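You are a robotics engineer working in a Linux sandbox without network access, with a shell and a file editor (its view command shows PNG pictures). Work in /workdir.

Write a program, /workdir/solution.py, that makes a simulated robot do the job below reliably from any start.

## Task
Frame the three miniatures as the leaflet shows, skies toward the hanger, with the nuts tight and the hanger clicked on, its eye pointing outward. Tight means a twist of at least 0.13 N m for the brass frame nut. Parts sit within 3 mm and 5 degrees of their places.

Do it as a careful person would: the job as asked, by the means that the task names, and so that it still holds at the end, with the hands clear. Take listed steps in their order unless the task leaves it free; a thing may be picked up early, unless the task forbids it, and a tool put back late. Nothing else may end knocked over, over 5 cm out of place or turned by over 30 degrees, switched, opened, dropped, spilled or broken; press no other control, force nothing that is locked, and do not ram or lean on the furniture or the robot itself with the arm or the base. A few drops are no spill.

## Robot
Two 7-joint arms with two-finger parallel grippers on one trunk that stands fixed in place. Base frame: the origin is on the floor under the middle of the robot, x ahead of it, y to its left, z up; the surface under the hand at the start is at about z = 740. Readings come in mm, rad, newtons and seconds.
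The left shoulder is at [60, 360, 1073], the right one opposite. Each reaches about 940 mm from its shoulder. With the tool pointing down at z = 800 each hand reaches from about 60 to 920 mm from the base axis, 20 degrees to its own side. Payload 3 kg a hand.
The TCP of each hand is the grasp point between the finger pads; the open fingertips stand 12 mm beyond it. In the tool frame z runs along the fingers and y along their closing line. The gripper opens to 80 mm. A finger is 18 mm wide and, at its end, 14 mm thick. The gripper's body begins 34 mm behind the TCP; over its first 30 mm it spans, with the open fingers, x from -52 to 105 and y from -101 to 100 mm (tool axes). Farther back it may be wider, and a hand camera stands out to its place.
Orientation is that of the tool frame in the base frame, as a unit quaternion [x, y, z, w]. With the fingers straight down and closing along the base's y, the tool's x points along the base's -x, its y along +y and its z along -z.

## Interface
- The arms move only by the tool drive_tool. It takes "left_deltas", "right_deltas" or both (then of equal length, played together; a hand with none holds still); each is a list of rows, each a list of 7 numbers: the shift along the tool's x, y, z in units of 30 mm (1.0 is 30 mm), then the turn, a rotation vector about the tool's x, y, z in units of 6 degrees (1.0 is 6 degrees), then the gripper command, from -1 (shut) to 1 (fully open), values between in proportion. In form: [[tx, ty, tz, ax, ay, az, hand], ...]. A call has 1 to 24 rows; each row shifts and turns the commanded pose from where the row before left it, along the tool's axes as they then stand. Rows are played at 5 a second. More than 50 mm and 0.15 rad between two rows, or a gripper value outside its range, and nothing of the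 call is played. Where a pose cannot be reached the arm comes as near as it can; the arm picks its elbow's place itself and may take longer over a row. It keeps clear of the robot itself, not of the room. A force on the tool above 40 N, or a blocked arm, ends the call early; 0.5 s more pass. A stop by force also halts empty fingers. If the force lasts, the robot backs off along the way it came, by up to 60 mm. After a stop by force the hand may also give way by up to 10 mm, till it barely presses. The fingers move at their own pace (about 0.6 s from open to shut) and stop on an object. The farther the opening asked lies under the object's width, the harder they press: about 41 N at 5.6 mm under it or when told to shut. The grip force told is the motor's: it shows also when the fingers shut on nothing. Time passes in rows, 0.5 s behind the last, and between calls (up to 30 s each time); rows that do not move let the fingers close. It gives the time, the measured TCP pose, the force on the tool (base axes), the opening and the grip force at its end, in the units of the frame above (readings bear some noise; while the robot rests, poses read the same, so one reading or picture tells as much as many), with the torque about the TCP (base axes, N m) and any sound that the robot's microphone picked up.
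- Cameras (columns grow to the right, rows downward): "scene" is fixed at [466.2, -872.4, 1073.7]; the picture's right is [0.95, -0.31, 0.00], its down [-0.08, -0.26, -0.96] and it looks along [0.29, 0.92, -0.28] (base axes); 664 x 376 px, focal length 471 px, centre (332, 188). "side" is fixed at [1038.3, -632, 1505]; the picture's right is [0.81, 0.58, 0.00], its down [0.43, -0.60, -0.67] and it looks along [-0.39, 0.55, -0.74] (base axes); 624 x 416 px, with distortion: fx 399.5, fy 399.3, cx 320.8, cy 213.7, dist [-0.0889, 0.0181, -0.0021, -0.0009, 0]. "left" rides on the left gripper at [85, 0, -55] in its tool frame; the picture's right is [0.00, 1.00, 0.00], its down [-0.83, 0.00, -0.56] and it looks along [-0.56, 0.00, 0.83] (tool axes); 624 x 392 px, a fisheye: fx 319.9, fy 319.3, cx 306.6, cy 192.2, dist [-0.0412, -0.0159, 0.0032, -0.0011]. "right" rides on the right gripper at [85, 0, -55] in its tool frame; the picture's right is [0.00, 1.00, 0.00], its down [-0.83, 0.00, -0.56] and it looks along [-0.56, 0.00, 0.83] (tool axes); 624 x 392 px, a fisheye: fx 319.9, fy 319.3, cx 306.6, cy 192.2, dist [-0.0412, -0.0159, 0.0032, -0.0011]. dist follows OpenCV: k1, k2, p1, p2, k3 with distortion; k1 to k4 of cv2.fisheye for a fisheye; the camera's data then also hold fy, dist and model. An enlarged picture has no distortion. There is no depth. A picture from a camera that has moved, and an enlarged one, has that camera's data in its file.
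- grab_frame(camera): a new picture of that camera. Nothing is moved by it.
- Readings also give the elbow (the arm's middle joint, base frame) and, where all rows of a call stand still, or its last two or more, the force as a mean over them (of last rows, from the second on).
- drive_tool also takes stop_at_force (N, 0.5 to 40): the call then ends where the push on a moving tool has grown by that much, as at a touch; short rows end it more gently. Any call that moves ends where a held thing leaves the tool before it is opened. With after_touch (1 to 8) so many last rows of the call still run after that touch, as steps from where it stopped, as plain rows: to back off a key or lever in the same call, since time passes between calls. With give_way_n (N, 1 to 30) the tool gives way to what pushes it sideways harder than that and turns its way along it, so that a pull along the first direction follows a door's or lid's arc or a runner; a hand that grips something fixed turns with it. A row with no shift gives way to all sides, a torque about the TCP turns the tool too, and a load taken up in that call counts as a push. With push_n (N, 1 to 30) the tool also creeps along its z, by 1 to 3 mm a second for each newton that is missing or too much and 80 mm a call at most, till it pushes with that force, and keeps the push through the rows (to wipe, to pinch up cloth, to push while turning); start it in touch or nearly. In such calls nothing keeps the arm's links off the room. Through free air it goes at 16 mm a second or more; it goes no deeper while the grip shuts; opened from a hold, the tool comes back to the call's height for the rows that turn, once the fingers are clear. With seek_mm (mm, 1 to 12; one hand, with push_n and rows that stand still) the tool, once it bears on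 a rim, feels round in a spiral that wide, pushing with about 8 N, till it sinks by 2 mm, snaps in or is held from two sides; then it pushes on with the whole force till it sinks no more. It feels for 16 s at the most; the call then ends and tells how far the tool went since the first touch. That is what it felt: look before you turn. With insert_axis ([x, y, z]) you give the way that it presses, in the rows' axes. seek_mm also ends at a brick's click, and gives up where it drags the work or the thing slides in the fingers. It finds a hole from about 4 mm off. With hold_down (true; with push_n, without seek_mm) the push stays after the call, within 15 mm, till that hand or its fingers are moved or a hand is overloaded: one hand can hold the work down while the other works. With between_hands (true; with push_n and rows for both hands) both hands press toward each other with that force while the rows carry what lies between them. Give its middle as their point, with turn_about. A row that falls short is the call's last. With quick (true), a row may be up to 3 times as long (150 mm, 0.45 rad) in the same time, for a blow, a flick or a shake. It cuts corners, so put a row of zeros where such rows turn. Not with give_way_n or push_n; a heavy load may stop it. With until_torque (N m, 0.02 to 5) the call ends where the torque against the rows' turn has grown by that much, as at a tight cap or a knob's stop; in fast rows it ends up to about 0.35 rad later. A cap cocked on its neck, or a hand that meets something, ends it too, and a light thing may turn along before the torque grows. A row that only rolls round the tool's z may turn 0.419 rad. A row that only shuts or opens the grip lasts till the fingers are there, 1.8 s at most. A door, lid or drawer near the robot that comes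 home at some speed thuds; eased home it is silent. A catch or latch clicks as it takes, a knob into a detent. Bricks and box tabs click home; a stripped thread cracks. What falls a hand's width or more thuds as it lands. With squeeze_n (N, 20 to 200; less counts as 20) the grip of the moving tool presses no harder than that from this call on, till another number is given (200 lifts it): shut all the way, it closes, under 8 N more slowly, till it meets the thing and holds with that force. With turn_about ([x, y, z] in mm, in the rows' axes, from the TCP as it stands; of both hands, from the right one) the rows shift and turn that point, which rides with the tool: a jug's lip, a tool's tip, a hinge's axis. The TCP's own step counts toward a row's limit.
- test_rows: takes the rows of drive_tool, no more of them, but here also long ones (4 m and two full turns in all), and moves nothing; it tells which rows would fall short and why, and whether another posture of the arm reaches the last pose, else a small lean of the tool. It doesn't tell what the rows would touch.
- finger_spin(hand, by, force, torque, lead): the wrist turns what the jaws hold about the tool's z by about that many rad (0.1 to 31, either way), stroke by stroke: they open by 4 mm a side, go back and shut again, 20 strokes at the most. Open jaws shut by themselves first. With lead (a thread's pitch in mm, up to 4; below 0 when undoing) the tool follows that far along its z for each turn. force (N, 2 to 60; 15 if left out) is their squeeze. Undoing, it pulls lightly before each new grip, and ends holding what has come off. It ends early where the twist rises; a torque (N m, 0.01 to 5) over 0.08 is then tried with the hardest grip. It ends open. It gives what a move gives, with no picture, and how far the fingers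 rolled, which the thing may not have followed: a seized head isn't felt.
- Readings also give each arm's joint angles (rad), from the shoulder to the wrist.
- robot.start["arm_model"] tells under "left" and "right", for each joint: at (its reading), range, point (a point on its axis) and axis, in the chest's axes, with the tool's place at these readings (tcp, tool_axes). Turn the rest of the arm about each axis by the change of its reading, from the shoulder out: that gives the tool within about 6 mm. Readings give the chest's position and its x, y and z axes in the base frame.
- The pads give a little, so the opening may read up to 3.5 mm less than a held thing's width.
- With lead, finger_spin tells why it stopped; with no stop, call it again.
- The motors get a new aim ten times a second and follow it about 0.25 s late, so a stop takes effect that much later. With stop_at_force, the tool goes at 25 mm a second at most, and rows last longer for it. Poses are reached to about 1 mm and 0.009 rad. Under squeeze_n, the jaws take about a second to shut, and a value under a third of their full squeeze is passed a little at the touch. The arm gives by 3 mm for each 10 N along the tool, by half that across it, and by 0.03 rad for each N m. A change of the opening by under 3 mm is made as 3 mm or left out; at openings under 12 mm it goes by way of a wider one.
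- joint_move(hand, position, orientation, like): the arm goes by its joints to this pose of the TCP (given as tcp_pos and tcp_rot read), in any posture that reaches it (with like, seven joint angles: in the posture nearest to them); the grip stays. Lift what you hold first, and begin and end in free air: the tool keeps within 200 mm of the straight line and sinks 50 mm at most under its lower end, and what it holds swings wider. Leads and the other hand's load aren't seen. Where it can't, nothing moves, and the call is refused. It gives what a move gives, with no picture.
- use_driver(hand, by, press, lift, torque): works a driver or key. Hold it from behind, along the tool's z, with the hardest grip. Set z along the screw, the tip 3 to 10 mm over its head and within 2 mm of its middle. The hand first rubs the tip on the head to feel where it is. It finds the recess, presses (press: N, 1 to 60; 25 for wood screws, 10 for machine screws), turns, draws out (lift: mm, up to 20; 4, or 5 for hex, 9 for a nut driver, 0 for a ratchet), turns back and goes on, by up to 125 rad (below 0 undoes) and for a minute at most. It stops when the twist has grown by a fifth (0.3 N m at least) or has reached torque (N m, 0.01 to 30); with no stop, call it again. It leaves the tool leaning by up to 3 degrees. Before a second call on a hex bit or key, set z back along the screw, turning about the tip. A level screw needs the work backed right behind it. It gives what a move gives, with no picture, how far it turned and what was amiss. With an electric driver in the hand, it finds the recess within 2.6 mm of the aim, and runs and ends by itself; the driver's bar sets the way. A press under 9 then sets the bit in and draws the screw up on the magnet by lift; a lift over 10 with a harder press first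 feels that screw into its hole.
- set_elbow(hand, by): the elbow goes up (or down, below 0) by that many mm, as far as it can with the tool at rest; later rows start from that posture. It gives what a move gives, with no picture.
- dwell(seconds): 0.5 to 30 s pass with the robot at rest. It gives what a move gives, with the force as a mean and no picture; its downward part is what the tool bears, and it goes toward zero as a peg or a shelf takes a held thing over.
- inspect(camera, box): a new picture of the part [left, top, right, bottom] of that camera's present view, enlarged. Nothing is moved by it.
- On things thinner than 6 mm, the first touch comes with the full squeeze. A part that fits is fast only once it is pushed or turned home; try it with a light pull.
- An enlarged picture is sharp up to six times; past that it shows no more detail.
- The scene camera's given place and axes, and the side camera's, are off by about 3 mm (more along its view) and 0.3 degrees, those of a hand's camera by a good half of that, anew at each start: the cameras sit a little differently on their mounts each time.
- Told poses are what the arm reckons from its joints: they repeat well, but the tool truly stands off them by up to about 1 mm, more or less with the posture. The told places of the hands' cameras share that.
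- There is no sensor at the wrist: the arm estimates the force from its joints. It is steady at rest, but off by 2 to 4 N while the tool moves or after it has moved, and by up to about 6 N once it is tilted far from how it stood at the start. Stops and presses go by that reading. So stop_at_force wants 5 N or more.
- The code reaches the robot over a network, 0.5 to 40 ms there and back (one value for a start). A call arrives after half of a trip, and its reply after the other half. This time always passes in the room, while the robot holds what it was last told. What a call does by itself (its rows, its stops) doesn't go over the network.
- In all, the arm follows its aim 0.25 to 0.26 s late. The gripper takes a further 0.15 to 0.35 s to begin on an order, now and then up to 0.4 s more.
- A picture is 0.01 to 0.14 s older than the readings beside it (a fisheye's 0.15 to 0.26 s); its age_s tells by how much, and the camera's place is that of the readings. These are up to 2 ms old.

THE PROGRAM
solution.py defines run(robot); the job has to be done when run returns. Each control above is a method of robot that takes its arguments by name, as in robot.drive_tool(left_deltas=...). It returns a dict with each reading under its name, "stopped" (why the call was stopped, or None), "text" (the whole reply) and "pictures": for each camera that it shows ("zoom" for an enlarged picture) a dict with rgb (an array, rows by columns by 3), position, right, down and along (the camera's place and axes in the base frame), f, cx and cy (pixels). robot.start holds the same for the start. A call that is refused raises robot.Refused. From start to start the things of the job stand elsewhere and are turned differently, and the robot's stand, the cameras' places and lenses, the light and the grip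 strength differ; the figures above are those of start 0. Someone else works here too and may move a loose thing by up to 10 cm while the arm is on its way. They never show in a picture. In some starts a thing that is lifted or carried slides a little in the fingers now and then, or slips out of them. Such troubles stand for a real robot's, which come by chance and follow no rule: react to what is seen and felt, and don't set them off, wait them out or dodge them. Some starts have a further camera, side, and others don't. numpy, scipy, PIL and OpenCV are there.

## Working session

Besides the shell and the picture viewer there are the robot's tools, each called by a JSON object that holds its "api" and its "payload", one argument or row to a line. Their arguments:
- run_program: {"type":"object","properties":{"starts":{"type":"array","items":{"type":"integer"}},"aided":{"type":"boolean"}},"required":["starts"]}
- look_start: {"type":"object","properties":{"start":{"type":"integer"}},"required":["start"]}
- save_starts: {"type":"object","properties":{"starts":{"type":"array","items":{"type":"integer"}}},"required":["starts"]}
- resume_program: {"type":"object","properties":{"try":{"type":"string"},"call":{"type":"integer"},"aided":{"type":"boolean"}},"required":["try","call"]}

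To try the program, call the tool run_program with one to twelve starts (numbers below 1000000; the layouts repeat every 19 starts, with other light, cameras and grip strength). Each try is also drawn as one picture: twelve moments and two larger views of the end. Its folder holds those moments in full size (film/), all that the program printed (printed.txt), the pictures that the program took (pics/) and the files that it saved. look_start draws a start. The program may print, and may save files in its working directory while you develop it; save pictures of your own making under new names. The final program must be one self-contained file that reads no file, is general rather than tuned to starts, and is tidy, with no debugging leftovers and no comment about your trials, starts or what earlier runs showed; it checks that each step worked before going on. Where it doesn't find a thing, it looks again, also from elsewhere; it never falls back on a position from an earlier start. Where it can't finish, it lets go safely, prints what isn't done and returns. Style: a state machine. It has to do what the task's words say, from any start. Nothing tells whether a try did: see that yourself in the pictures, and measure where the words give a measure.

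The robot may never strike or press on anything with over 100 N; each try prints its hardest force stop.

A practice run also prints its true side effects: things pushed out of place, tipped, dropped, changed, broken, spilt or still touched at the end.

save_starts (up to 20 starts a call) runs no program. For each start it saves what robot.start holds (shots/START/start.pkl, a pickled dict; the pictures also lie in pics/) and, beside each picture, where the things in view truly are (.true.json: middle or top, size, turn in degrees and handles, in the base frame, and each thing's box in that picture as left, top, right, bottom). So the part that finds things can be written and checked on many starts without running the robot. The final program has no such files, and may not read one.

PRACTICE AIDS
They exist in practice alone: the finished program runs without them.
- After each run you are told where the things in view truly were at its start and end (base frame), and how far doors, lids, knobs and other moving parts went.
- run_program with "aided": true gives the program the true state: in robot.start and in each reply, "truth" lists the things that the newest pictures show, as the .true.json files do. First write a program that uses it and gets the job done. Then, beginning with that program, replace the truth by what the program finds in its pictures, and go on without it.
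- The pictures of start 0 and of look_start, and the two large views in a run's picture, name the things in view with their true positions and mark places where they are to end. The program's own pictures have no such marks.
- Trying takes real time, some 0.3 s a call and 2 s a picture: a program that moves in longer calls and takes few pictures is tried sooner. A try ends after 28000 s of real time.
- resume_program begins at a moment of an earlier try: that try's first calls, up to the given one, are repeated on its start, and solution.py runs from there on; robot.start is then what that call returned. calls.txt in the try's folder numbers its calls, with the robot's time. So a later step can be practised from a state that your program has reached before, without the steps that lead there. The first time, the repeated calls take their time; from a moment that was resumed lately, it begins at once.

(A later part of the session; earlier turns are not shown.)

```bash
cd /workdir && cat src/a_geometry.py src/b_parts.py
```

```text
"""Frames three miniatures with a two-armed robot.

The hand cameras find the parts by fitting models of their edges. The state machine Job then takes,
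seats and checks one part after the other in the leaflet's order: miniatures, spacers, panes, bars,
rails, nuts and hanger. After a setback it looks afresh and goes on from what it sees.
"""
import contextlib
import copy
import functools
import itertools
from collections import Counter
from dataclasses import dataclass, replace

import cv2
import numpy as np
from scipy.ndimage import grey_closing
from scipy.spatial.transform import Rotation


# ------------------------------------------------------------------ geometry
# A pose is a 4 x 4 matrix. Lengths are in mm, angles in degrees.

def shift(x=0.0, y=0.0, z=0.0):
    pose = np.eye(4)
    pose[:3, 3] = x, y, z
    return pose


def turn(x=0.0, y=0.0, z=0.0):
    """The pose that turns by a rotation vector."""
    pose = np.eye(4)
    pose[:3, :3] = cv2.Rodrigues(np.radians([x, y, z]))[0]
    return pose


def lying(x, y, z, yaw):
    return shift(x, y, z) @ turn(z=yaw)


def inverse(pose):
    return np.linalg.inv(pose)


def moved(pose, points):
    return np.asarray(points, float) @ pose[:3, :3].T + pose[:3, 3]


def rotation_vector(pose):
    return Rotation.from_matrix(pose[:3, :3]).as_rotvec(degrees=True)


def yaw_of(pose):
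    return float(np.degrees(np.arctan2(-pose[0, 1], pose[1, 1])))


def lean_of(pose):
    return float(np.degrees(np.arccos(min(1.0, abs(pose[2, 2])))))


def tip_of(pose):
    """How far a thing is from upright."""
    return lean_of(pose) if pose[2, 2] > 0 else 180 - lean_of(pose)


def roll_of(pose):
    """How far the y axis, along which the fingers close, is from level."""
    return float(np.degrees(np.arcsin(min(1.0, abs(pose[2, 1])))))


def levelled(pose):
    return lying(*pose[:3, 3], yaw_of(pose))


def wrapped(angle, period=360.0):
    return (angle + period / 2) % period - period / 2


def apart(a, b):
    """How far two poses are apart when seen from above."""
    return float(np.hypot(*(a[:2, 3] - b[:2, 3])))


def box(x, y, z):
    """A box as its two corners; each side is a (low, high) pair or a size about zero."""
    return np.array([s if isinstance(s, tuple) else (-s / 2, s / 2) for s in (x, y, z)], float).T


def corners(solid):
    return np.array(list(itertools.product(*solid.T)))


def grid(xs, ys, z):
    return np.stack([*np.meshgrid(xs, ys, indexing="ij"), np.full((len(xs), len(ys)), z)], axis=-1)


def outline(points, z):
    """The edges of a closed level polygon."""
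    ring = np.array([(x, y, z) for x, y in points], float)
    return list(zip(ring, np.roll(ring, -1, axis=0)))


def rectangle(length, width, z):
    x, y = length / 2, width / 2
    return outline([(x, y), (-x, y), (-x, -y), (x, -y)], z)


def circle(x, y, z, diameter, sides=24):
    angles = np.arange(sides) * 2 * np.pi / sides
    radius = diameter / 2 / np.cos(np.pi / sides)
    return outline(zip(x + radius * np.cos(angles), y + radius * np.sin(angles)), z)


def hidden(points, eye, pose, solids, margin):
    """Which points the boxes at that pose, grown by the margin, hide from the eye."""
    back = inverse(pose)
    points, eye = moved(back, points), moved(back, eye)
    rays = eye - points + 1e-9
    covered = np.zeros(len(points), bool)
    for low, high in solids:
        a, b = (low - margin - points) / rays, (high + margin - points) / rays
        enter, leave = np.minimum(a, b).max(axis=1), np.maximum(a, b).min(axis=1)
        covered |= (enter < leave) & (leave > 0) & (enter < 1)
    return covered


FINGERS_DOWN = turn(y=180)


def tool_pose(x, y, z, yaw=0.0, tilt=0.0):
    """Fingers down, closing along y at yaw 0; a positive tilt raises the camera's side."""
    return lying(x, y, z, yaw) @ FINGERS_DOWN @ turn(y=tilt)



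# ------------------------------------------------------------------ the kit and the hand

class Shape:
    """The boxes that a thing fills, and points along its edges. Posts are upright cylinders,
    (x, y, diameter, bottom, top), whose sides show as edges only where a look grazes them."""

    def __init__(self, solids, edges, posts=(), spacing=2.0):
        lines = [(a, b, (0, 0)) for a, b in edges]
        for (x, y, diameter, *heights), angle in itertools.product(posts, np.radians(range(0, 360, 10))):
            outward = np.array([np.cos(angle), np.sin(angle)])
            lines.append((*[(*((x, y) + outward * diameter / 2), z) for z in heights], outward))
        rows = []
        for start, end, outward in lines:
            way = np.subtract(end, start)
            length = np.linalg.norm(way)
            shares = np.linspace(0, 1, max(1, int(length / spacing)) + 2)[1:-1]
            rows += [(*(start + share * way), *(way / length), *outward) for share in shares]
        self.solids = solids
        self.points, self.tangents, self.outward = np.split(np.array(rows), [3, 6], axis=1)

    def bounds(self, margin):
        points = np.r_[self.points, np.reshape(self.solids, (-1, 3))]
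        return np.array([points.min(axis=0) - margin, points.max(axis=0) + margin])

    def skin(self):
        """Points on its edges, its corners and its top faces."""
        tops = [grid(*(np.arange(low[k] + 4, high[k], 8) for k in (0, 1)), high[2]) for low, high in self.solids]
        return np.concatenate([self.points, *map(corners, self.solids), *(top.reshape(-1, 3) for top in tops)])

    def covered(self, other, pose):
        """This shape, hidden where the other one lies on it."""
        shape = copy.copy(self)
        shape.solids = self.solids + [np.sort(moved(pose, solid), axis=0) for solid in other.solids]
        return shape

    def joined(self, other, pose):
        shape = self.covered(other, pose)
        shape.points = np.r_[self.points, moved(pose, other.points)]
        shape.tangents = np.r_[self.tangents, other.tangents @ pose[:3, :3].T]
        shape.outward = np.r_[self.outward, other.outward @ pose[:2, :2].T]
        return shape


def mirrored(solids, axis):
    """The boxes together with their mirror images."""
    flip = np.where(np.arange(3) == axis, -1, 1)
    return [*solids, *(np.sort(solid * flip, axis=0) for solid in solids)]


def cylinder(x, y, diameter, z):
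    """Boxes that nearly fill an upright cylinder."""
    return [box(diameter * np.cos(angle), diameter * np.sin(angle), z) + (x, y, 0)
            for angle in np.radians([15, 30, 45, 60, 75])]


def flat_shape(bottom, top):
    return Shape([box(79.85, 55.9, (0, top))], rectangle(79.85, 55.9, top) + rectangle(79.85, 55.9, bottom))


def spacer_shape():
    solids = [box((32, 39.95), 55.95, (0, 3.9)), box(79.9, (21, 27.97), (0, 3.9))]
    edges = [rectangle(*size, z) for size in ((79.9, 55.95), (64, 42)) for z in (0.5, 3.9)]
    return Shape(mirrored(solids[:1], 0) + mirrored(solids[1:], 1), sum(edges, []))


def bar_shape():
    solids = [box(56, 18, (0, 7.5)), box(131.8, 25.9, (7.5, 11.9)), box(70.5, 25.9, (7.5, 16.85))]
    edges = rectangle(56, 18, 0) + rectangle(131.8, 25.9, 7.5) + rectangle(70.5, 25.9, 16.85)
    for side in (-1, 1):
        edges += [np.add(edge, (side * 50.575, 0, 0)) for edge in rectangle(30.65, 25.9, 11.9)]
    return Shape(solids, edges)


def rail_shape():
    holes = circle(76, 0, 9.9, 7.5, 16) + circle(-76, 0, 9.9, 7.5, 16)
    return Shape([box(273.8, 29.9, (0, 9.9))], rectangle(273.8, 29.9, 9.9) + holes)


def nut_shape():
    head = circle(0, 0, 13, 19.6, 48) + circle(0, 0, 13, 6.6) + circle(0, 0, 4.4, 20.4)
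    boss = circle(0, 0, 0, 12.8) + circle(0, 0, 0, 6.6)
    solids = cylinder(0, 0, 20, (4, 12.5)) + cylinder(0, 0, 13, (0, 13))
    return Shape(solids, head + boss, [(0, 0, 21, 4.4, 12.5)], 1.5)


def hanger_shape():
    cap = circle(0, 0, 12, 18, 48) + circle(0, 0, 9.2, 18, 32) + circle(0, 0, 0.5, 18, 48) + circle(0, 0, 0, 8.6)
    eye = circle(18, 0, 3, 19.6, 48) + circle(18, 0, 3, 13.85, 36)
    return Shape(cylinder(0, 0, 18, (0, 12)) + cylinder(18, 0, 19, (0, 3)), cap + eye, [(0, 0, 18, 0, 11)], 1)


def frame_shape():
    top, pocket, channel, half_width, end = 21.85, 40.72, 28.58, 28.84, 123.5
    rim, teeth = [(channel, -end)], [-end]
    for y in sorted(POCKETS):
        low, high = y - half_width, y + half_width
        rim += [(channel, low), (pocket, low), (pocket, high), (channel, high)]
        teeth += [low, high]
    rim, teeth = rim + [(channel, end)], teeth + [end]
    edges = outline(rim + [(-x, -y) for x, y in rim], top)
    edges += rectangle(131.6, 273.9, top) + rectangle(131.6, 273.9, 0)
    edges += outline([(66, -15.9), (95.9, -15.9), (95.9, 15.9), (66, 15.9)], 9.7)[:3]
    side = [box((pocket, 65.8), 273.9, (0, top))]
    side += [box((channel, pocket), span, (0, top)) for span in zip(teeth[::2], teeth[1::2])]
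    solids = mirrored(side, 0) + mirrored([box(131.6, (end, 136.95), (0, top))], 1)
    solids += [box(90, 260, (0, 10)), box((60, 95.9), 31.8, (0, 9.7)), box((79, 85), 6, (0, 19))]
    solids += [box(4, 4, (0, STUD_TOP)) + (x, y, 0) for x, y in STUDS]
    return Shape(solids, edges, [(x, y, 6, 22, 40) for x, y in STUDS], 3)


def rack_shape():
    strips = [(row + side, 0, 0) for row in (-112, 0, 112) for side in (-28, 28)]
    edges = [np.add(edge, strip) for strip in strips for edge in rectangle(8.3, 254, 12)]
    return Shape([box(8.3, 254, (0, 12)) + strip for strip in strips], edges + rectangle(301, 260, 2), spacing=3)


def post_shape(diameter, length, bevel, edges=()):
    """A stud or peg with a bevelled tip, from the middle of that tip."""
    solids = cylinder(0, 0, diameter, (-length, -bevel)) + cylinder(0, 0, diameter - 2, (-length, 0))
    tip = circle(0, 0, 0, diameter - 2) + circle(0, 0, -bevel, diameter)
    return Shape(solids, tip + list(edges), [(0, 0, diameter, -length, -2)], 0.7)


@dataclass(eq=False)
class Kind:
    name: str
    shape: Shape
    count: int
    period: float            # it looks the same after this turn; 0 if it is round
    swatches: list           # points on it, each with its tint less the table's
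    width: float = 56.0      # between the fingers
    tips: float = 0.0        # how high above its underside the fingertips hold it
    lead_in: float = 0.0     # how high above its seat it first meets the frame
    slack: float = 3.0       # how high above its seat it may seem to stop and yet be in
    tilts: tuple = (0, 4, 8, 12)  # of the hand that seats it
    slides: tuple = (0,)     # of the grip along it
    standoff: float = 55.0   # from how far above the grip it is looked at
    tumble: tuple = (55, 25)  # how far it may come to lie turned about its x and y after a fall

    def __post_init__(self):
        self.radius = np.hypot(*self.shape.points[:, :2].T).max()
        self.swing = np.degrees(4 / self.radius) if self.period else 0  # moves its rim by 4 mm
        self.skin = self.shape.skin()
        self.sure = 0.88 if self.width == 56 else 0.82  # the merit that a clear sight of it has at least


TABLE, RACK_TOP = 740.0, 752.0
POCKETS = (76, 0, -76)
STUDS = ((51, 76), (-51, -76), (-51, 76), (51, -76))
STUD_TOP = 42.0
STUD = post_shape(6.0, 9, 1.5)
PEG = post_shape(8.0, 9, 1.1)


def miniature(name, sky, ground):
    swatches = [((x, y, 5), tint) for x, tint in ((30, sky), (-30, ground)) for y in (-15, 15)]
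    return Kind(f"{name} miniature", TILE, 1, 360, swatches, tips=0.5, lead_in=12)


TILE = flat_shape(0.45, 4.95)
WALNUT, BEECH, CREAM = (0.39, -0.03, -0.14), (0.33, -0.12, 0.03), (0.17, 0.11, 0.15)
BRASS, STEEL = (0.37, -0.7), (0.15, 0.2)
PINK = miniature("pink", (0.46, 0.43), (0.12, 0.19))
BLUE = miniature("blue", (-0.23, 0.62), (-0.19, -0.3))
ORANGE = miniature("orange", (0.87, -0.27), (0.38, 0.16))
SPACER = Kind("spacer", spacer_shape(), 3, 180, [((x, 0, 4), CREAM) for x in (-36, 36)], tips=0.2, lead_in=7)
PANE = Kind("pane", flat_shape(0.7, 2.8), 3, 180, [], tips=-0.2, lead_in=3)
BAR = Kind("bar", bar_shape(), 4, 180, [((x, 0, 11), WALNUT) for x in (-50, 0, 50)], width=26, tips=9,
           lead_in=8, tilts=(0, 8, 16), slides=(0, 15), tumble=(180, 20))
RAIL = Kind("rail", rail_shape(), 2, 180, [((x, 0, 10), WALNUT) for x in (-120, -40, 40, 120)], width=30,
            tips=2.5, lead_in=20, slack=2.2, tilts=(0, 6), standoff=110, tumble=(45, 9))
NUT = Kind("nut", nut_shape(), 4, 0, [((x, 0, 13), BRASS) for x in (-6.5, 6.5)], width=21, tips=3,
           lead_in=10, slack=7.8, tilts=(0,), tumble=(180, 0))
HANGER = Kind("hanger", hanger_shape(), 1, 360, [((0, 0, 12), STEEL)], width=18, tips=3, lead_in=9,
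              slack=8.4, tilts=(0,), tumble=(180, 45))
FRAME = Kind("frame", frame_shape(), 1, 360, standoff=110,
             swatches=[((x, side * y, z), BEECH) for x, y, z in ((-20, 131, 22), (20, 131, 22), (88, 8, 10))
                       for side in (-1, 1)])
RACK = Kind("rack", rack_shape(), 1, 180, [])
FLATS = (PINK, BLUE, ORANGE, SPACER, PANE)
KINDS = (FRAME, RAIL, BAR, *FLATS, NUT, HANGER)  # DEV
# Where the fingers, closing along its x, may take a part that has tumbled, and how wide it is there.
PIVOTS = {NUT: [((0, 0, 8.5), 21)], HANGER: [((9.4, 0, 5), 36.8)],
          BAR: [*(((0, 0, z), 70.5) for z in range(18, 25)), ((0, 0, 0), 56)]}
NUT_PITCH, HANGER_TOP = 1.0, 12.0
TIGHT = 0.13  # N m

# The leaflet's steps: each part with its seat in the frame, whose x points to the hanger.
LEAFLET = ([(kind, shift(0, y, 10)) for kind, y in zip((PINK, BLUE, ORANGE), POCKETS)]
           + [(SPACER, shift(0, y, 15)) for y in POCKETS]
           + [(PANE, shift(0, y, 19)) for y in POCKETS]
           + [(BAR, shift(0, y, 14.2)) for y in (114, 38, -38, -114)]
           + [(RAIL, lying(x, 0, 22, 90)) for x in (51, -51)]
           + [(NUT, shift(x, y, 32)) for x, y in STUDS]
           + [(HANGER, shift(81.9, 0, 10))])

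FINGERTIP, OPEN = 12.4, 80.0
LONG_REACH = (0, 8, 16, 24, 30, 36, 40)  # tilts of the hand that lengthen its reach
SWING = (-33, -16, 0, 16, 32, 48)        # tilts at which its fingers still get down to the table
HAND_BODY = [box((-40, 36), 210, (-150, -31)), box((-56, 36), 210, (-150, -51)),
             *(box((32, x), 58, (-150, z)) for x, z in ((78, -41), (93, -50), (116, -66)))]  # with its camera


def finger_shape(gap):
    edges = [((8.24, 1.5, 9.84), (8.24, 12.5, 9.84)), ((8.77, 9.51, 6.2), (8.77, 9.51, -5.8)),
             ((8.81, 14.39, 5.2), (8.81, 14.46, -5.8)), ((8.0, 8.1, -6.06), (-8.0, 8.1, -6.06)),
             ((-8.41, 1.0, -5.87), (-8.41, 7.5, -5.87)), ((9.08, 16.72, -7.8), (9.78, 21.98, -16.8)),
             ((-9.2, 9.06, -7.8), (-10.01, 14.28, -16.8))]
    return Shape([], [[(x, side * (gap / 2 + y - 0.05), z) for x, y, z in edge]
                      for edge in edges for side in (-1, 1)], spacing=0.7)


def hand_blockers(gap):
    """What the hand hides from its own camera."""
    finger = [box(20, (-1, 15.5), (-12, 13)), box(22, (8, 23), (-16, -4)), box(24, (13, 30), (-42, -12))]
    return [box((-45, 23), 200, (-100, -32.5))] + mirrored(np.add(finger, (0, gap / 2, 0)), 1)


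def hand_solids(gap, tip=FINGERTIP):
    """The room that the hand takes up."""
    finger = [box(13, (0, 14.5), (0, tip)), box(18, (0, 14.5), (-40, tip - 2.4)),
              box(20, (0, 22), (-40, -7)), box(22, (0, 29), (-40, -17))]
    return HAND_BODY + mirrored(np.add(finger, (0, gap / 2, 0)), 1)
```

```bash
cd /workdir && cat src/c_fitting.py; sed -n 1,200p src/d_finding.py
```

```text
# ------------------------------------------------------------------ pictures

def fisheye_pixels(rays, lens):
    """Where rays, given in the camera's axes, fall in a fisheye picture."""
    sideways = np.hypot(rays[..., 0], rays[..., 1]) + 1e-9
    angle = np.arctan2(sideways, rays[..., 2])
    radius = angle * np.polyval([*lens["dist"][::-1], 1.0], np.minimum(angle, 1.2) ** 2)
    flat = rays[..., :2] * (radius / sideways)[..., None]
    return flat * (lens["f"], lens["fy"]) + (lens["cx"], lens["cy"])


def camera_pose(picture):
    pose = np.eye(4)
    pose[:3] = np.c_[picture["right"], picture["down"], picture["along"], picture["position"]]
    return pose


def sample(image, pixels):
    """The image's values at a two-dimensional array of pixel positions."""
    return cv2.remap(image, pixels.astype(np.float32), None, cv2.INTER_LINEAR,
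                     borderMode=cv2.BORDER_REPLICATE)


def tint_of(rgb):
    """Red and blue against green, which light and shade leave much the same, then the brightness."""
    return np.log(rgb + 8.0) @ np.float32([[1, 0, 0], [-1, -1, 0.3], [0, 1, 0]])


class View:
    """A picture with its camera, and the things known to stand in its way as (pose, boxes)."""

    def __init__(self, picture, pose, blockers=(), table_tint=None):
        self.picture, self.pose, self.blockers, self.table_tint = picture, pose, list(blockers), table_tint
        self.eye = pose[:3, 3]
        self.image = cv2.GaussianBlur(picture["rgb"].astype(np.float32), (0, 0), 0.8)
        self.size = np.array(self.image.shape[1::-1])
        self.slopes = [cv2.Sobel(self.image, -1, *order, scale=1 / 8) for order in ((1, 0), (0, 1))]

    def project(self, points):
        rays, lens = moved(inverse(self.pose), points), self.picture
        if lens.get("model") == "fisheye":
            return fisheye_pixels(rays, lens) - 0.5
        flat = rays[..., :2] / np.maximum(rays[..., 2:], 1e-3)
        return flat * lens["f"] + (lens["cx"] - 0.5, lens["cy"] - 0.5)

    def scale_at(self, point):
        """Pixels to a mm."""
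        return self.picture["f"] / np.linalg.norm(point - self.eye)

    def colours(self, points):
        return sample(self.image, self.project(points)[None])[0]

    def shows(self, points):
        pixels = self.project(points)
        seen = ((pixels > 3) & (pixels < self.size - 4)).all(axis=1)
        rays = points - self.eye
        seen &= rays @ self.pose[:3, 2] > 0.58 * np.linalg.norm(rays, axis=1)
        for pose, solids in self.blockers:
            seen[seen] = ~hidden(points[seen], self.eye, pose, solids, 0.0)
        return seen


# ------------------------------------------------------------------ fitting edges

@dataclass
class Fit:
    pose: np.ndarray
    support: float     # the share of the visible edges that the picture bears out
    marks: np.ndarray  # the pixel and the normal of each edge point that it bears out


def nudge(step):
    return shift(*step[:3]) @ turn(*step[3:])


def facing(shape, eye):
    """Which of a shape's edge points can be seen from an eye given in its own axes."""
    sight = (eye - shape.points)[:, :2]
    seen = np.abs((sight * shape.outward).sum(axis=1)) <= np.sin(np.radians(5)) * np.hypot(*sight.T)
    seen[seen] = ~hidden(shape.points[seen], eye, np.eye(4), shape.solids, -0.02)
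    return seen


def balanced(normals):
    """Weights for edge points, such that edges count alike whichever way they run."""
    inertia = normals.T @ normals + 0.1 * np.eye(normals.shape[1])
    return (normals @ np.linalg.inv(inertia) * normals).sum(axis=1) / 2


def visible_edges(view, shape, pose):
    seen = facing(shape, moved(inverse(pose), view.eye))
    seen[seen] = view.shows(moved(pose, shape.points[seen]))
    return seen


def edge_geometry(view, shape, pose, chosen):
    """Pixels and normals of edge points, and how the pixels move with a nudge of the pose."""
    points = shape.points[chosen]
    pixels = view.project(moved(pose, points))
    along = view.project(moved(pose, points + 0.1 * shape.tangents[chosen])) - pixels
    normals = along[:, ::-1] * (1, -1) / (np.linalg.norm(along, axis=1, keepdims=True) + 1e-9)
    motion = [(view.project(moved(pose @ nudge(step), points)) - pixels) * 100 for step in np.eye(6) / 100]
    return pixels, normals, np.stack(motion, axis=-1)


def edge_offsets(view, pixels, normals, reach):
    """How far along each normal the likeliest edge lies, and how sure that edge is (0 to 1)."""
    steps = np.arange(-reach - 1, reach + 1.1, 0.5)
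    line = pixels[:, None] + steps[:, None] * normals[:, None]
    tangents = normals[:, ::-1] * (1, -1)
    slopes = [np.mean([sample(slope, line + aside * tangents[:, None]) for aside in (-3, -1, 1, 3)], axis=0)
              for slope in view.slopes]
    strength, slant = (np.linalg.norm(np.einsum("kpsc,pk->psc", slopes, way), axis=2) for way in (normals, tangents))
    before, peak, after = strength[:, :-2], strength[:, 1:-1], strength[:, 2:]
    merit = np.sqrt(peak) * np.exp(-0.5 * (steps[1:-1] / reach) ** 2) * ((peak >= before) & (peak > after))
    rows, best = np.arange(len(pixels)), merit.argmax(axis=1)
    before, peak, after = before[rows, best], peak[rows, best], after[rows, best]
    between = 0.25 * (after - before) / np.maximum(2 * peak - before - after, 1e-6)
    sure = np.clip((peak - 1.7 * slant[rows, best + 1] - 0.2) / 1.2, 0, 1) * (merit[rows, best] > 0)
    return steps[best + 1] + np.clip(between, -0.5, 0.5), sure


def search_poses(view, shape, pose, spans, count):
    """The poses, within the spans of a nudge, whose edges lie best on those of the picture."""
    chosen = np.flatnonzero(visible_edges(view, shape, pose))
    if len(chosen) < 8:
        return [pose]
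    pixels, normals, motion = edge_geometry(view, shape, pose, chosen[::1 + len(chosen) // 200])
    travel = np.sqrt((motion ** 2).sum(axis=1).mean(axis=0)) * spans
    pitch = 1.5
    while np.prod(2 * np.round(travel / pitch) + 1) > 8000:
        pitch *= 1.15
    counts = np.round(travel / pitch).astype(int)
    axes = [np.arange(-n, n + 1) * span / max(n, 1) for n, span in zip(counts, spans)]
    steps = np.stack(np.meshgrid(*axes, indexing="ij"), axis=-1).reshape(-1, 6)
    at = (pixels + np.tensordot(steps, motion, (1, 2))).astype(np.float32)
    slope = sum(sample(cv2.GaussianBlur(view.slopes[k], (0, 0), pitch / 2), at)
                * normals[:, k, None].astype(np.float32) for k in (0, 1))
    strength = np.linalg.norm(slope, axis=2)
    remoteness = ((steps / np.maximum(spans, 1e-6)) ** 2).sum(axis=1)
    score = (strength / (strength + 2.5)).mean(axis=1) - 0.01 * remoteness
    found = []
    for _ in range(count):
        best = np.argmax(score)
        found.append(pose @ nudge(steps[best]))
        score[np.abs(at[:, ::8] - at[best, ::8]).max(axis=(1, 2)) < 3 * pitch] = -1
    return found


def fit_pose(view, shape, pose, freedom, reach=3.5):
    """Pull the shape's edges onto those of the picture; freedom is how far each of the six
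    coordinates of a nudge is expected to be off."""
    stiffness = np.diag(1 / np.maximum(freedom, 1e-3) ** 2)
    step = np.zeros(6)
    for within in (reach, reach, 0.6 * reach, 2.0, 2.0):
        now = pose @ nudge(step)
        chosen = visible_edges(view, shape, now)
        if chosen.sum() < 8:
            return Fit(pose, 0.0, np.zeros((0, 4)))
        pixels, normals, motion = edge_geometry(view, shape, now, chosen)
        offsets, sure = edge_offsets(view, pixels, normals, within)
        effect = np.einsum("pk,pkj->pj", normals, motion)
        change = np.zeros(6)
        for tolerance in np.linspace(1.5 * within, 0.6 * within, 5):
            misses = offsets - effect @ change
            weights = sure * np.clip(1 - (misses / tolerance) ** 2, 0, 1) ** 2
            information = effect.T @ (effect * weights[:, None]) + stiffness
            change = np.linalg.solve(information, effect.T @ (weights * offsets) - stiffness @ step)
        step = step + change
    borne_out = sure * (np.abs(offsets - effect @ change) < 0.9)
    return Fit(pose @ nudge(step), float(balanced(normals) @ borne_out), np.c_[pixels, normals][borne_out > 0.5])


def find_pose(view, shape, guess, spans, freedom):
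    """The best fit at the guess or within the spans round it."""
    best = fit_pose(view, shape, guess, freedom)
    for rough in search_poses(view, shape, guess, np.array(spans, float), 4):
        if best.support > 0.93:
            break
        for fine in search_poses(view, shape, rough, np.divide(spans, 4), 2):
            fit = fit_pose(view, shape, fine, freedom)
            if fit.support > best.support + 0.02:
                best = fit
    return best


# ------------------------------------------------------------------ finding things

HEADINGS = 12  # the ways in which an edge may run in a picture


@dataclass(eq=False)
class Thing:
    kind: Kind
    pose: np.ndarray
    eye: np.ndarray = None  # where it was seen from, if its distance from there is uncertain
    astray: bool = False    # whether it fell or was pushed there

    @property
    def middle(self):
        return moved(self.pose, self.kind.shape.bounds(0).mean(axis=0))


def some_of(weights, count):
    """So many indices, evenly spread according to the weights."""
    return np.searchsorted(np.cumsum(weights), (np.arange(count) + 0.5) * np.sum(weights) / count)


def haze_of(view, rgb):
    """How a pane changes the colours that are seen through it."""
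    red, blue, brightness = view.table_tint
    glass = np.exp(brightness / 0.3 + np.array([red + 0.22, 0.17, blue + 0.28]))
    return np.sqrt(0.62 * rgb ** 2 + 0.38 * np.float32(glass) ** 2) - rgb


def agreement(seen, expected, glare=1):
    """1 where a change of colour is as expected, or up to glare times as stark; -1 where it is the opposite."""
    expected = expected * np.clip(np.abs(seen).sum(axis=-1) / (np.abs(expected).sum(axis=-1) + 1), 1, glare)[..., None]
    return 2 * (seen * expected).sum(axis=-1) / ((seen * seen + expected * expected).sum(axis=-1) + 10)


def note_table_tints(views):
    """Find the table's tint in each view of one camera; its hue is the commonest one."""
    points = grid(np.arange(450, 900, 6.0), np.arange(-450, 650, 6.0), TABLE).reshape(-1, 3)
    tints = [tint_of(view.colours(points[view.shows(points)])) for view in views]
    counts, *bins = np.histogram2d(*np.concatenate(tints)[:, :2].T, bins=100, range=[(-1, 1)] * 2)
    peak = np.unravel_index(cv2.GaussianBlur(counts, (0, 0), 2).argmax(), counts.shape)
    hue = [bins[k][peak[k]] + 0.01 for k in (0, 1)]
    for view, tint in zip(views, tints):
        misses = np.hypot(*(tint[:, :2] - hue).T)
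        view.table_tint = np.median(tint[misses < misses.min() + 0.08], axis=0)


class TopView:
    """The table as seen from straight above, each part of it from the nearest view."""
    PITCH = 1.5
    points = grid(np.arange(250, 1080, PITCH), np.arange(-720, 870, PITCH), TABLE + 14)

    def __init__(self, views):
        self.views = views
        size = self.points.shape[:2]
        self.source, nearest = np.full(size, -1), np.full(size, 550.0)
        self.tints, self.edges, self.haze = (np.zeros((*size, depth), np.float32) for depth in (3, 2, 2))
        for index, view in enumerate(views):
            pixels = view.project(self.points)
            margin = np.minimum(pixels, view.size - pixels).min(axis=2)
            distance = np.linalg.norm(self.points[..., :2] - view.eye[:2], axis=2) + 5 * np.maximum(0, 50 - margin)
            best = distance < nearest
            best[best] = view.shows(self.points[best])
            rgb = sample(view.image, pixels)
            nearest[best], self.source[best] = distance[best], index
            self.tints[best] = tint_of(cv2.blur(rgb, (3, 3))[best]) - view.table_tint
            self.edges[best], self.haze[best] = (layer[best] for layer in self.edge_fields(view, rgb))
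        bare = (np.linalg.norm(self.tints[..., :2], axis=2) < 0.13) & (self.source >= 0)
        self.bare = cv2.morphologyEx(np.uint8(bare), cv2.MORPH_OPEN, np.ones((7, 7)))
        between = np.maximum.accumulate(self.bare) & np.maximum.accumulate(self.bare[::-1])[::-1]
        self.on_table = (cv2.dilate(between, np.ones((21, 1))) > 0) & (self.source >= 0) & (self.points[..., 0] < 1020)

    @classmethod
    def cells(cls, points):
        cells = np.round((points - cls.points[0, 0])[:, :2] / cls.PITCH)
        return tuple(np.clip(cells, 0, np.subtract(cls.points.shape[:2], 1)).T.astype(np.int32))

    @staticmethod
    def edge_fields(view, rgb):
        """Edges as vectors about 1 long: all of them, at twice the angle at which they run, and
        those that glass would make, running with the glass to their left."""
        dx, dy = (cv2.Sobel(rgb, -1, *order, scale=1 / 8) for order in ((0, 1), (1, 0)))
        haze = haze_of(view, rgb) / 3
        hazy = np.dstack([(dy * haze).sum(axis=2), -(dx * haze).sum(axis=2)])
        hazy *= 2 / (dx * dx + dy * dy + haze * haze + 0.5).sum(axis=2, keepdims=True)
        dx, dy = dx / (rgb + 20), dy / (rgb + 20)
        doubled = np.dstack([(dy * dy - dx * dx).sum(axis=2), -2 * (dx * dy).sum(axis=2)])
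        return doubled / (dx * dx + dy * dy + 0.02 ** 2).sum(axis=2, keepdims=True), hazy

    def matches(self, kind):
        """The places where the outline and the colours of that kind of thing show, the clearest first."""
        shape, stride = kind.shape, 1 if kind.radius < 60 else 2
        pitch, count = self.PITCH * stride, 50 * stride
        on_top = some_of((shape.tangents[:, 2] == 0) & (shape.points[:, 2] > 1)
                         & ~hidden(shape.points, (0, 0, 1e5), np.eye(4), shape.solids, -0.2), count)
        marks = [*(point for point, _ in kind.swatches), *shape.points[on_top]]
        edges, fold = (self.haze, 1) if kind is PANE else (self.edges, 2)
        edges = 100 * cv2.GaussianBlur(edges, (0, 0), 0.7 * stride)[::stride, ::stride]
        border, (rows, columns, _) = int(kind.radius / pitch) + 2, edges.shape
        layers = [np.pad(np.int16(edges @ (np.cos(angle), np.sin(angle))), border)
                  for angle in np.radians(np.arange(0, 360, 10 * fold))]
        colours = [np.pad(np.int16(40 * count / len(kind.swatches) * cv2.blur(likeness, (3, 3))), border)
                   for likeness in likenesses(self.tints[::stride, ::stride], kind)]
        best, best_yaw = np.zeros((rows, columns), np.int16), np.zeros((rows, columns))
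        for yaw in np.arange(0, max(kind.period, 1), np.degrees(1.7 * pitch / kind.radius)):
            cells = np.round(moved(turn(z=yaw), marks)[:, :2] / pitch).astype(int) + border
            headings = np.degrees(np.arctan2(shape.tangents[on_top, 1], shape.tangents[on_top, 0])) + yaw
            score = np.zeros_like(best)
            for (row, column), layer in zip(cells, colours + [layers[round(h / 10) % len(layers)] for h in headings]):
                score += layer[row:row + rows, column:column + columns]
            best_yaw[score > best] = yaw
            best = np.maximum(best, score)
        points, source, on_table = (a[::stride, ::stride] for a in (self.points, self.source, self.on_table))
        peaks = (best == cv2.dilate(best, np.ones((9, 9)))) & (best > 25 * count) & on_table
        for cell in sorted(map(tuple, np.argwhere(peaks)), key=lambda cell: -best[cell]):
            view = self.views[source[cell]]
            pose = lying(*points[cell], best_yaw[cell]) @ shift(z=-shape.points[on_top, 2].max())
            yield view, at_height(pose, view.eye, max(pose[2, 3], TABLE))

    def sightings(self, kind, count, known, doubted):
        """What may be things of that kind, as (merit, thing); it goes on till so many are sure."""
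        found = []
        for view, guess in itertools.islice(self.matches(kind), 100):
            sure = [thing for merit, thing in found if merit > 0.88]
            if len(sure) >= count or len(found) > count + 12:
                break
            if unlikeness(view, kind, guess) > 1.5 or is_known(kind, guess, [*known, *sure]):
                continue
            freedom = (3, 3, kind.radius / 20, 0, 0, kind.swing)
            fit = find_pose(view, kind.shape, guess, (3, 3, 0, 0, 0, kind.swing), freedom)
            thing = Thing(kind, fit.pose, view.eye)
            alone = self.bare[self.cells(moved(fit.pose, corners(kind.shape.bounds(5))))].mean() ** 3
            merit = fit.support - 0.4 * unlikeness(view, kind, fit.pose) ** 2 + 0.2 * alone
            found.append((merit - 0.3 * count_near(thing, doubted), thing))
        return found

    def find(self, wanted, known=(), doubted=()):
        """The likeliest things of the wanted kinds, other than the known ones."""
        found, sightings = [], []
        for kind in dict.fromkeys(wanted):
            sightings += self.sightings(kind, wanted.count(kind), known, doubted)
        for merit, thing in sorted(sightings, key=lambda sighting: -sighting[0]):
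            is_missing = sum(other.kind is thing.kind for other in found) < wanted.count(thing.kind)
            if merit > 0.2 and is_missing and not is_known(thing.kind, thing.pose, [*known, *found]):
                found.append(thing)
                thing.merit = merit  # DEV
        return found

    def rack_under(self, flats):
        """The rack, on which the flat parts lie three by three."""
        middle = np.median([thing.middle for thing in flats], axis=0)
        guess = lying(*middle[:2], TABLE, np.median([wrapped(yaw_of(thing.pose), 180) for thing in flats]))
        view = self.views[self.source[self.cells(middle[None])][0]]
        fit = find_pose(view, RACK.shape, guess, (12, 12, 0, 0, 0, 4), (5, 5, 0.1, 0, 0, 1))
        log("rack", fit.support, fit.pose[:3, 3], yaw_of(fit.pose), (fit.pose - guess)[:2, 3], yaw_of(guess))  # DEV
        return Thing(RACK, fit.pose)


def count_near(thing, others):
    return sum(other.kind is thing.kind and apart(other.pose, thing.pose) < 15 for other in others)


def at_height(pose, eye, z):
    """The pose, slid to that height along the line of sight."""
    ray = pose[:3, 3] - eye
    return shift(*ray * (z - pose[2, 3]) / ray[2]) @ pose


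def is_known(kind, pose, things):
    """Whether one of the things lies in that place, and might be mistaken for that kind."""
    for thing in things:
        offset = np.abs(inverse(thing.pose) @ pose)[:2, 3]
        if thing.kind is kind or (kind, thing.kind) == (BAR, RAIL):
            if (offset < 0.8 * thing.kind.shape.bounds(0)[1, :2]).all():
                return True
        elif abs(thing.kind.radius - kind.radius) < 20 and offset.max() < 10:
            return True
    return False


def is_among(thing, others):
    """Whether a thing is only another sighting of one of the others."""
    for other in others:
        surveyed = other.eye is not None
        if other.kind is thing.kind or (surveyed and other.kind in FLATS and thing.kind in FLATS):
            offset = np.abs(other.middle - thing.middle) @ (1, 1, 0.3)
            askew = np.linalg.norm(np.cross(other.pose[:3, 0], thing.pose[:3, 0])) * bool(thing.kind.period)
            if offset + askew * thing.kind.radius < (15 if surveyed or thing.kind not in FLATS else 5):
                return True
    return False


def tint_miss(seen, tint):
    return np.linalg.norm(seen[..., :len(tint)] - tint, axis=-1) / (0.07 + 0.3 * np.hypot(*tint[:2]))


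def likenesses(tints, kind):
    """For each of the kind's swatches, how much the tints look like it."""
```

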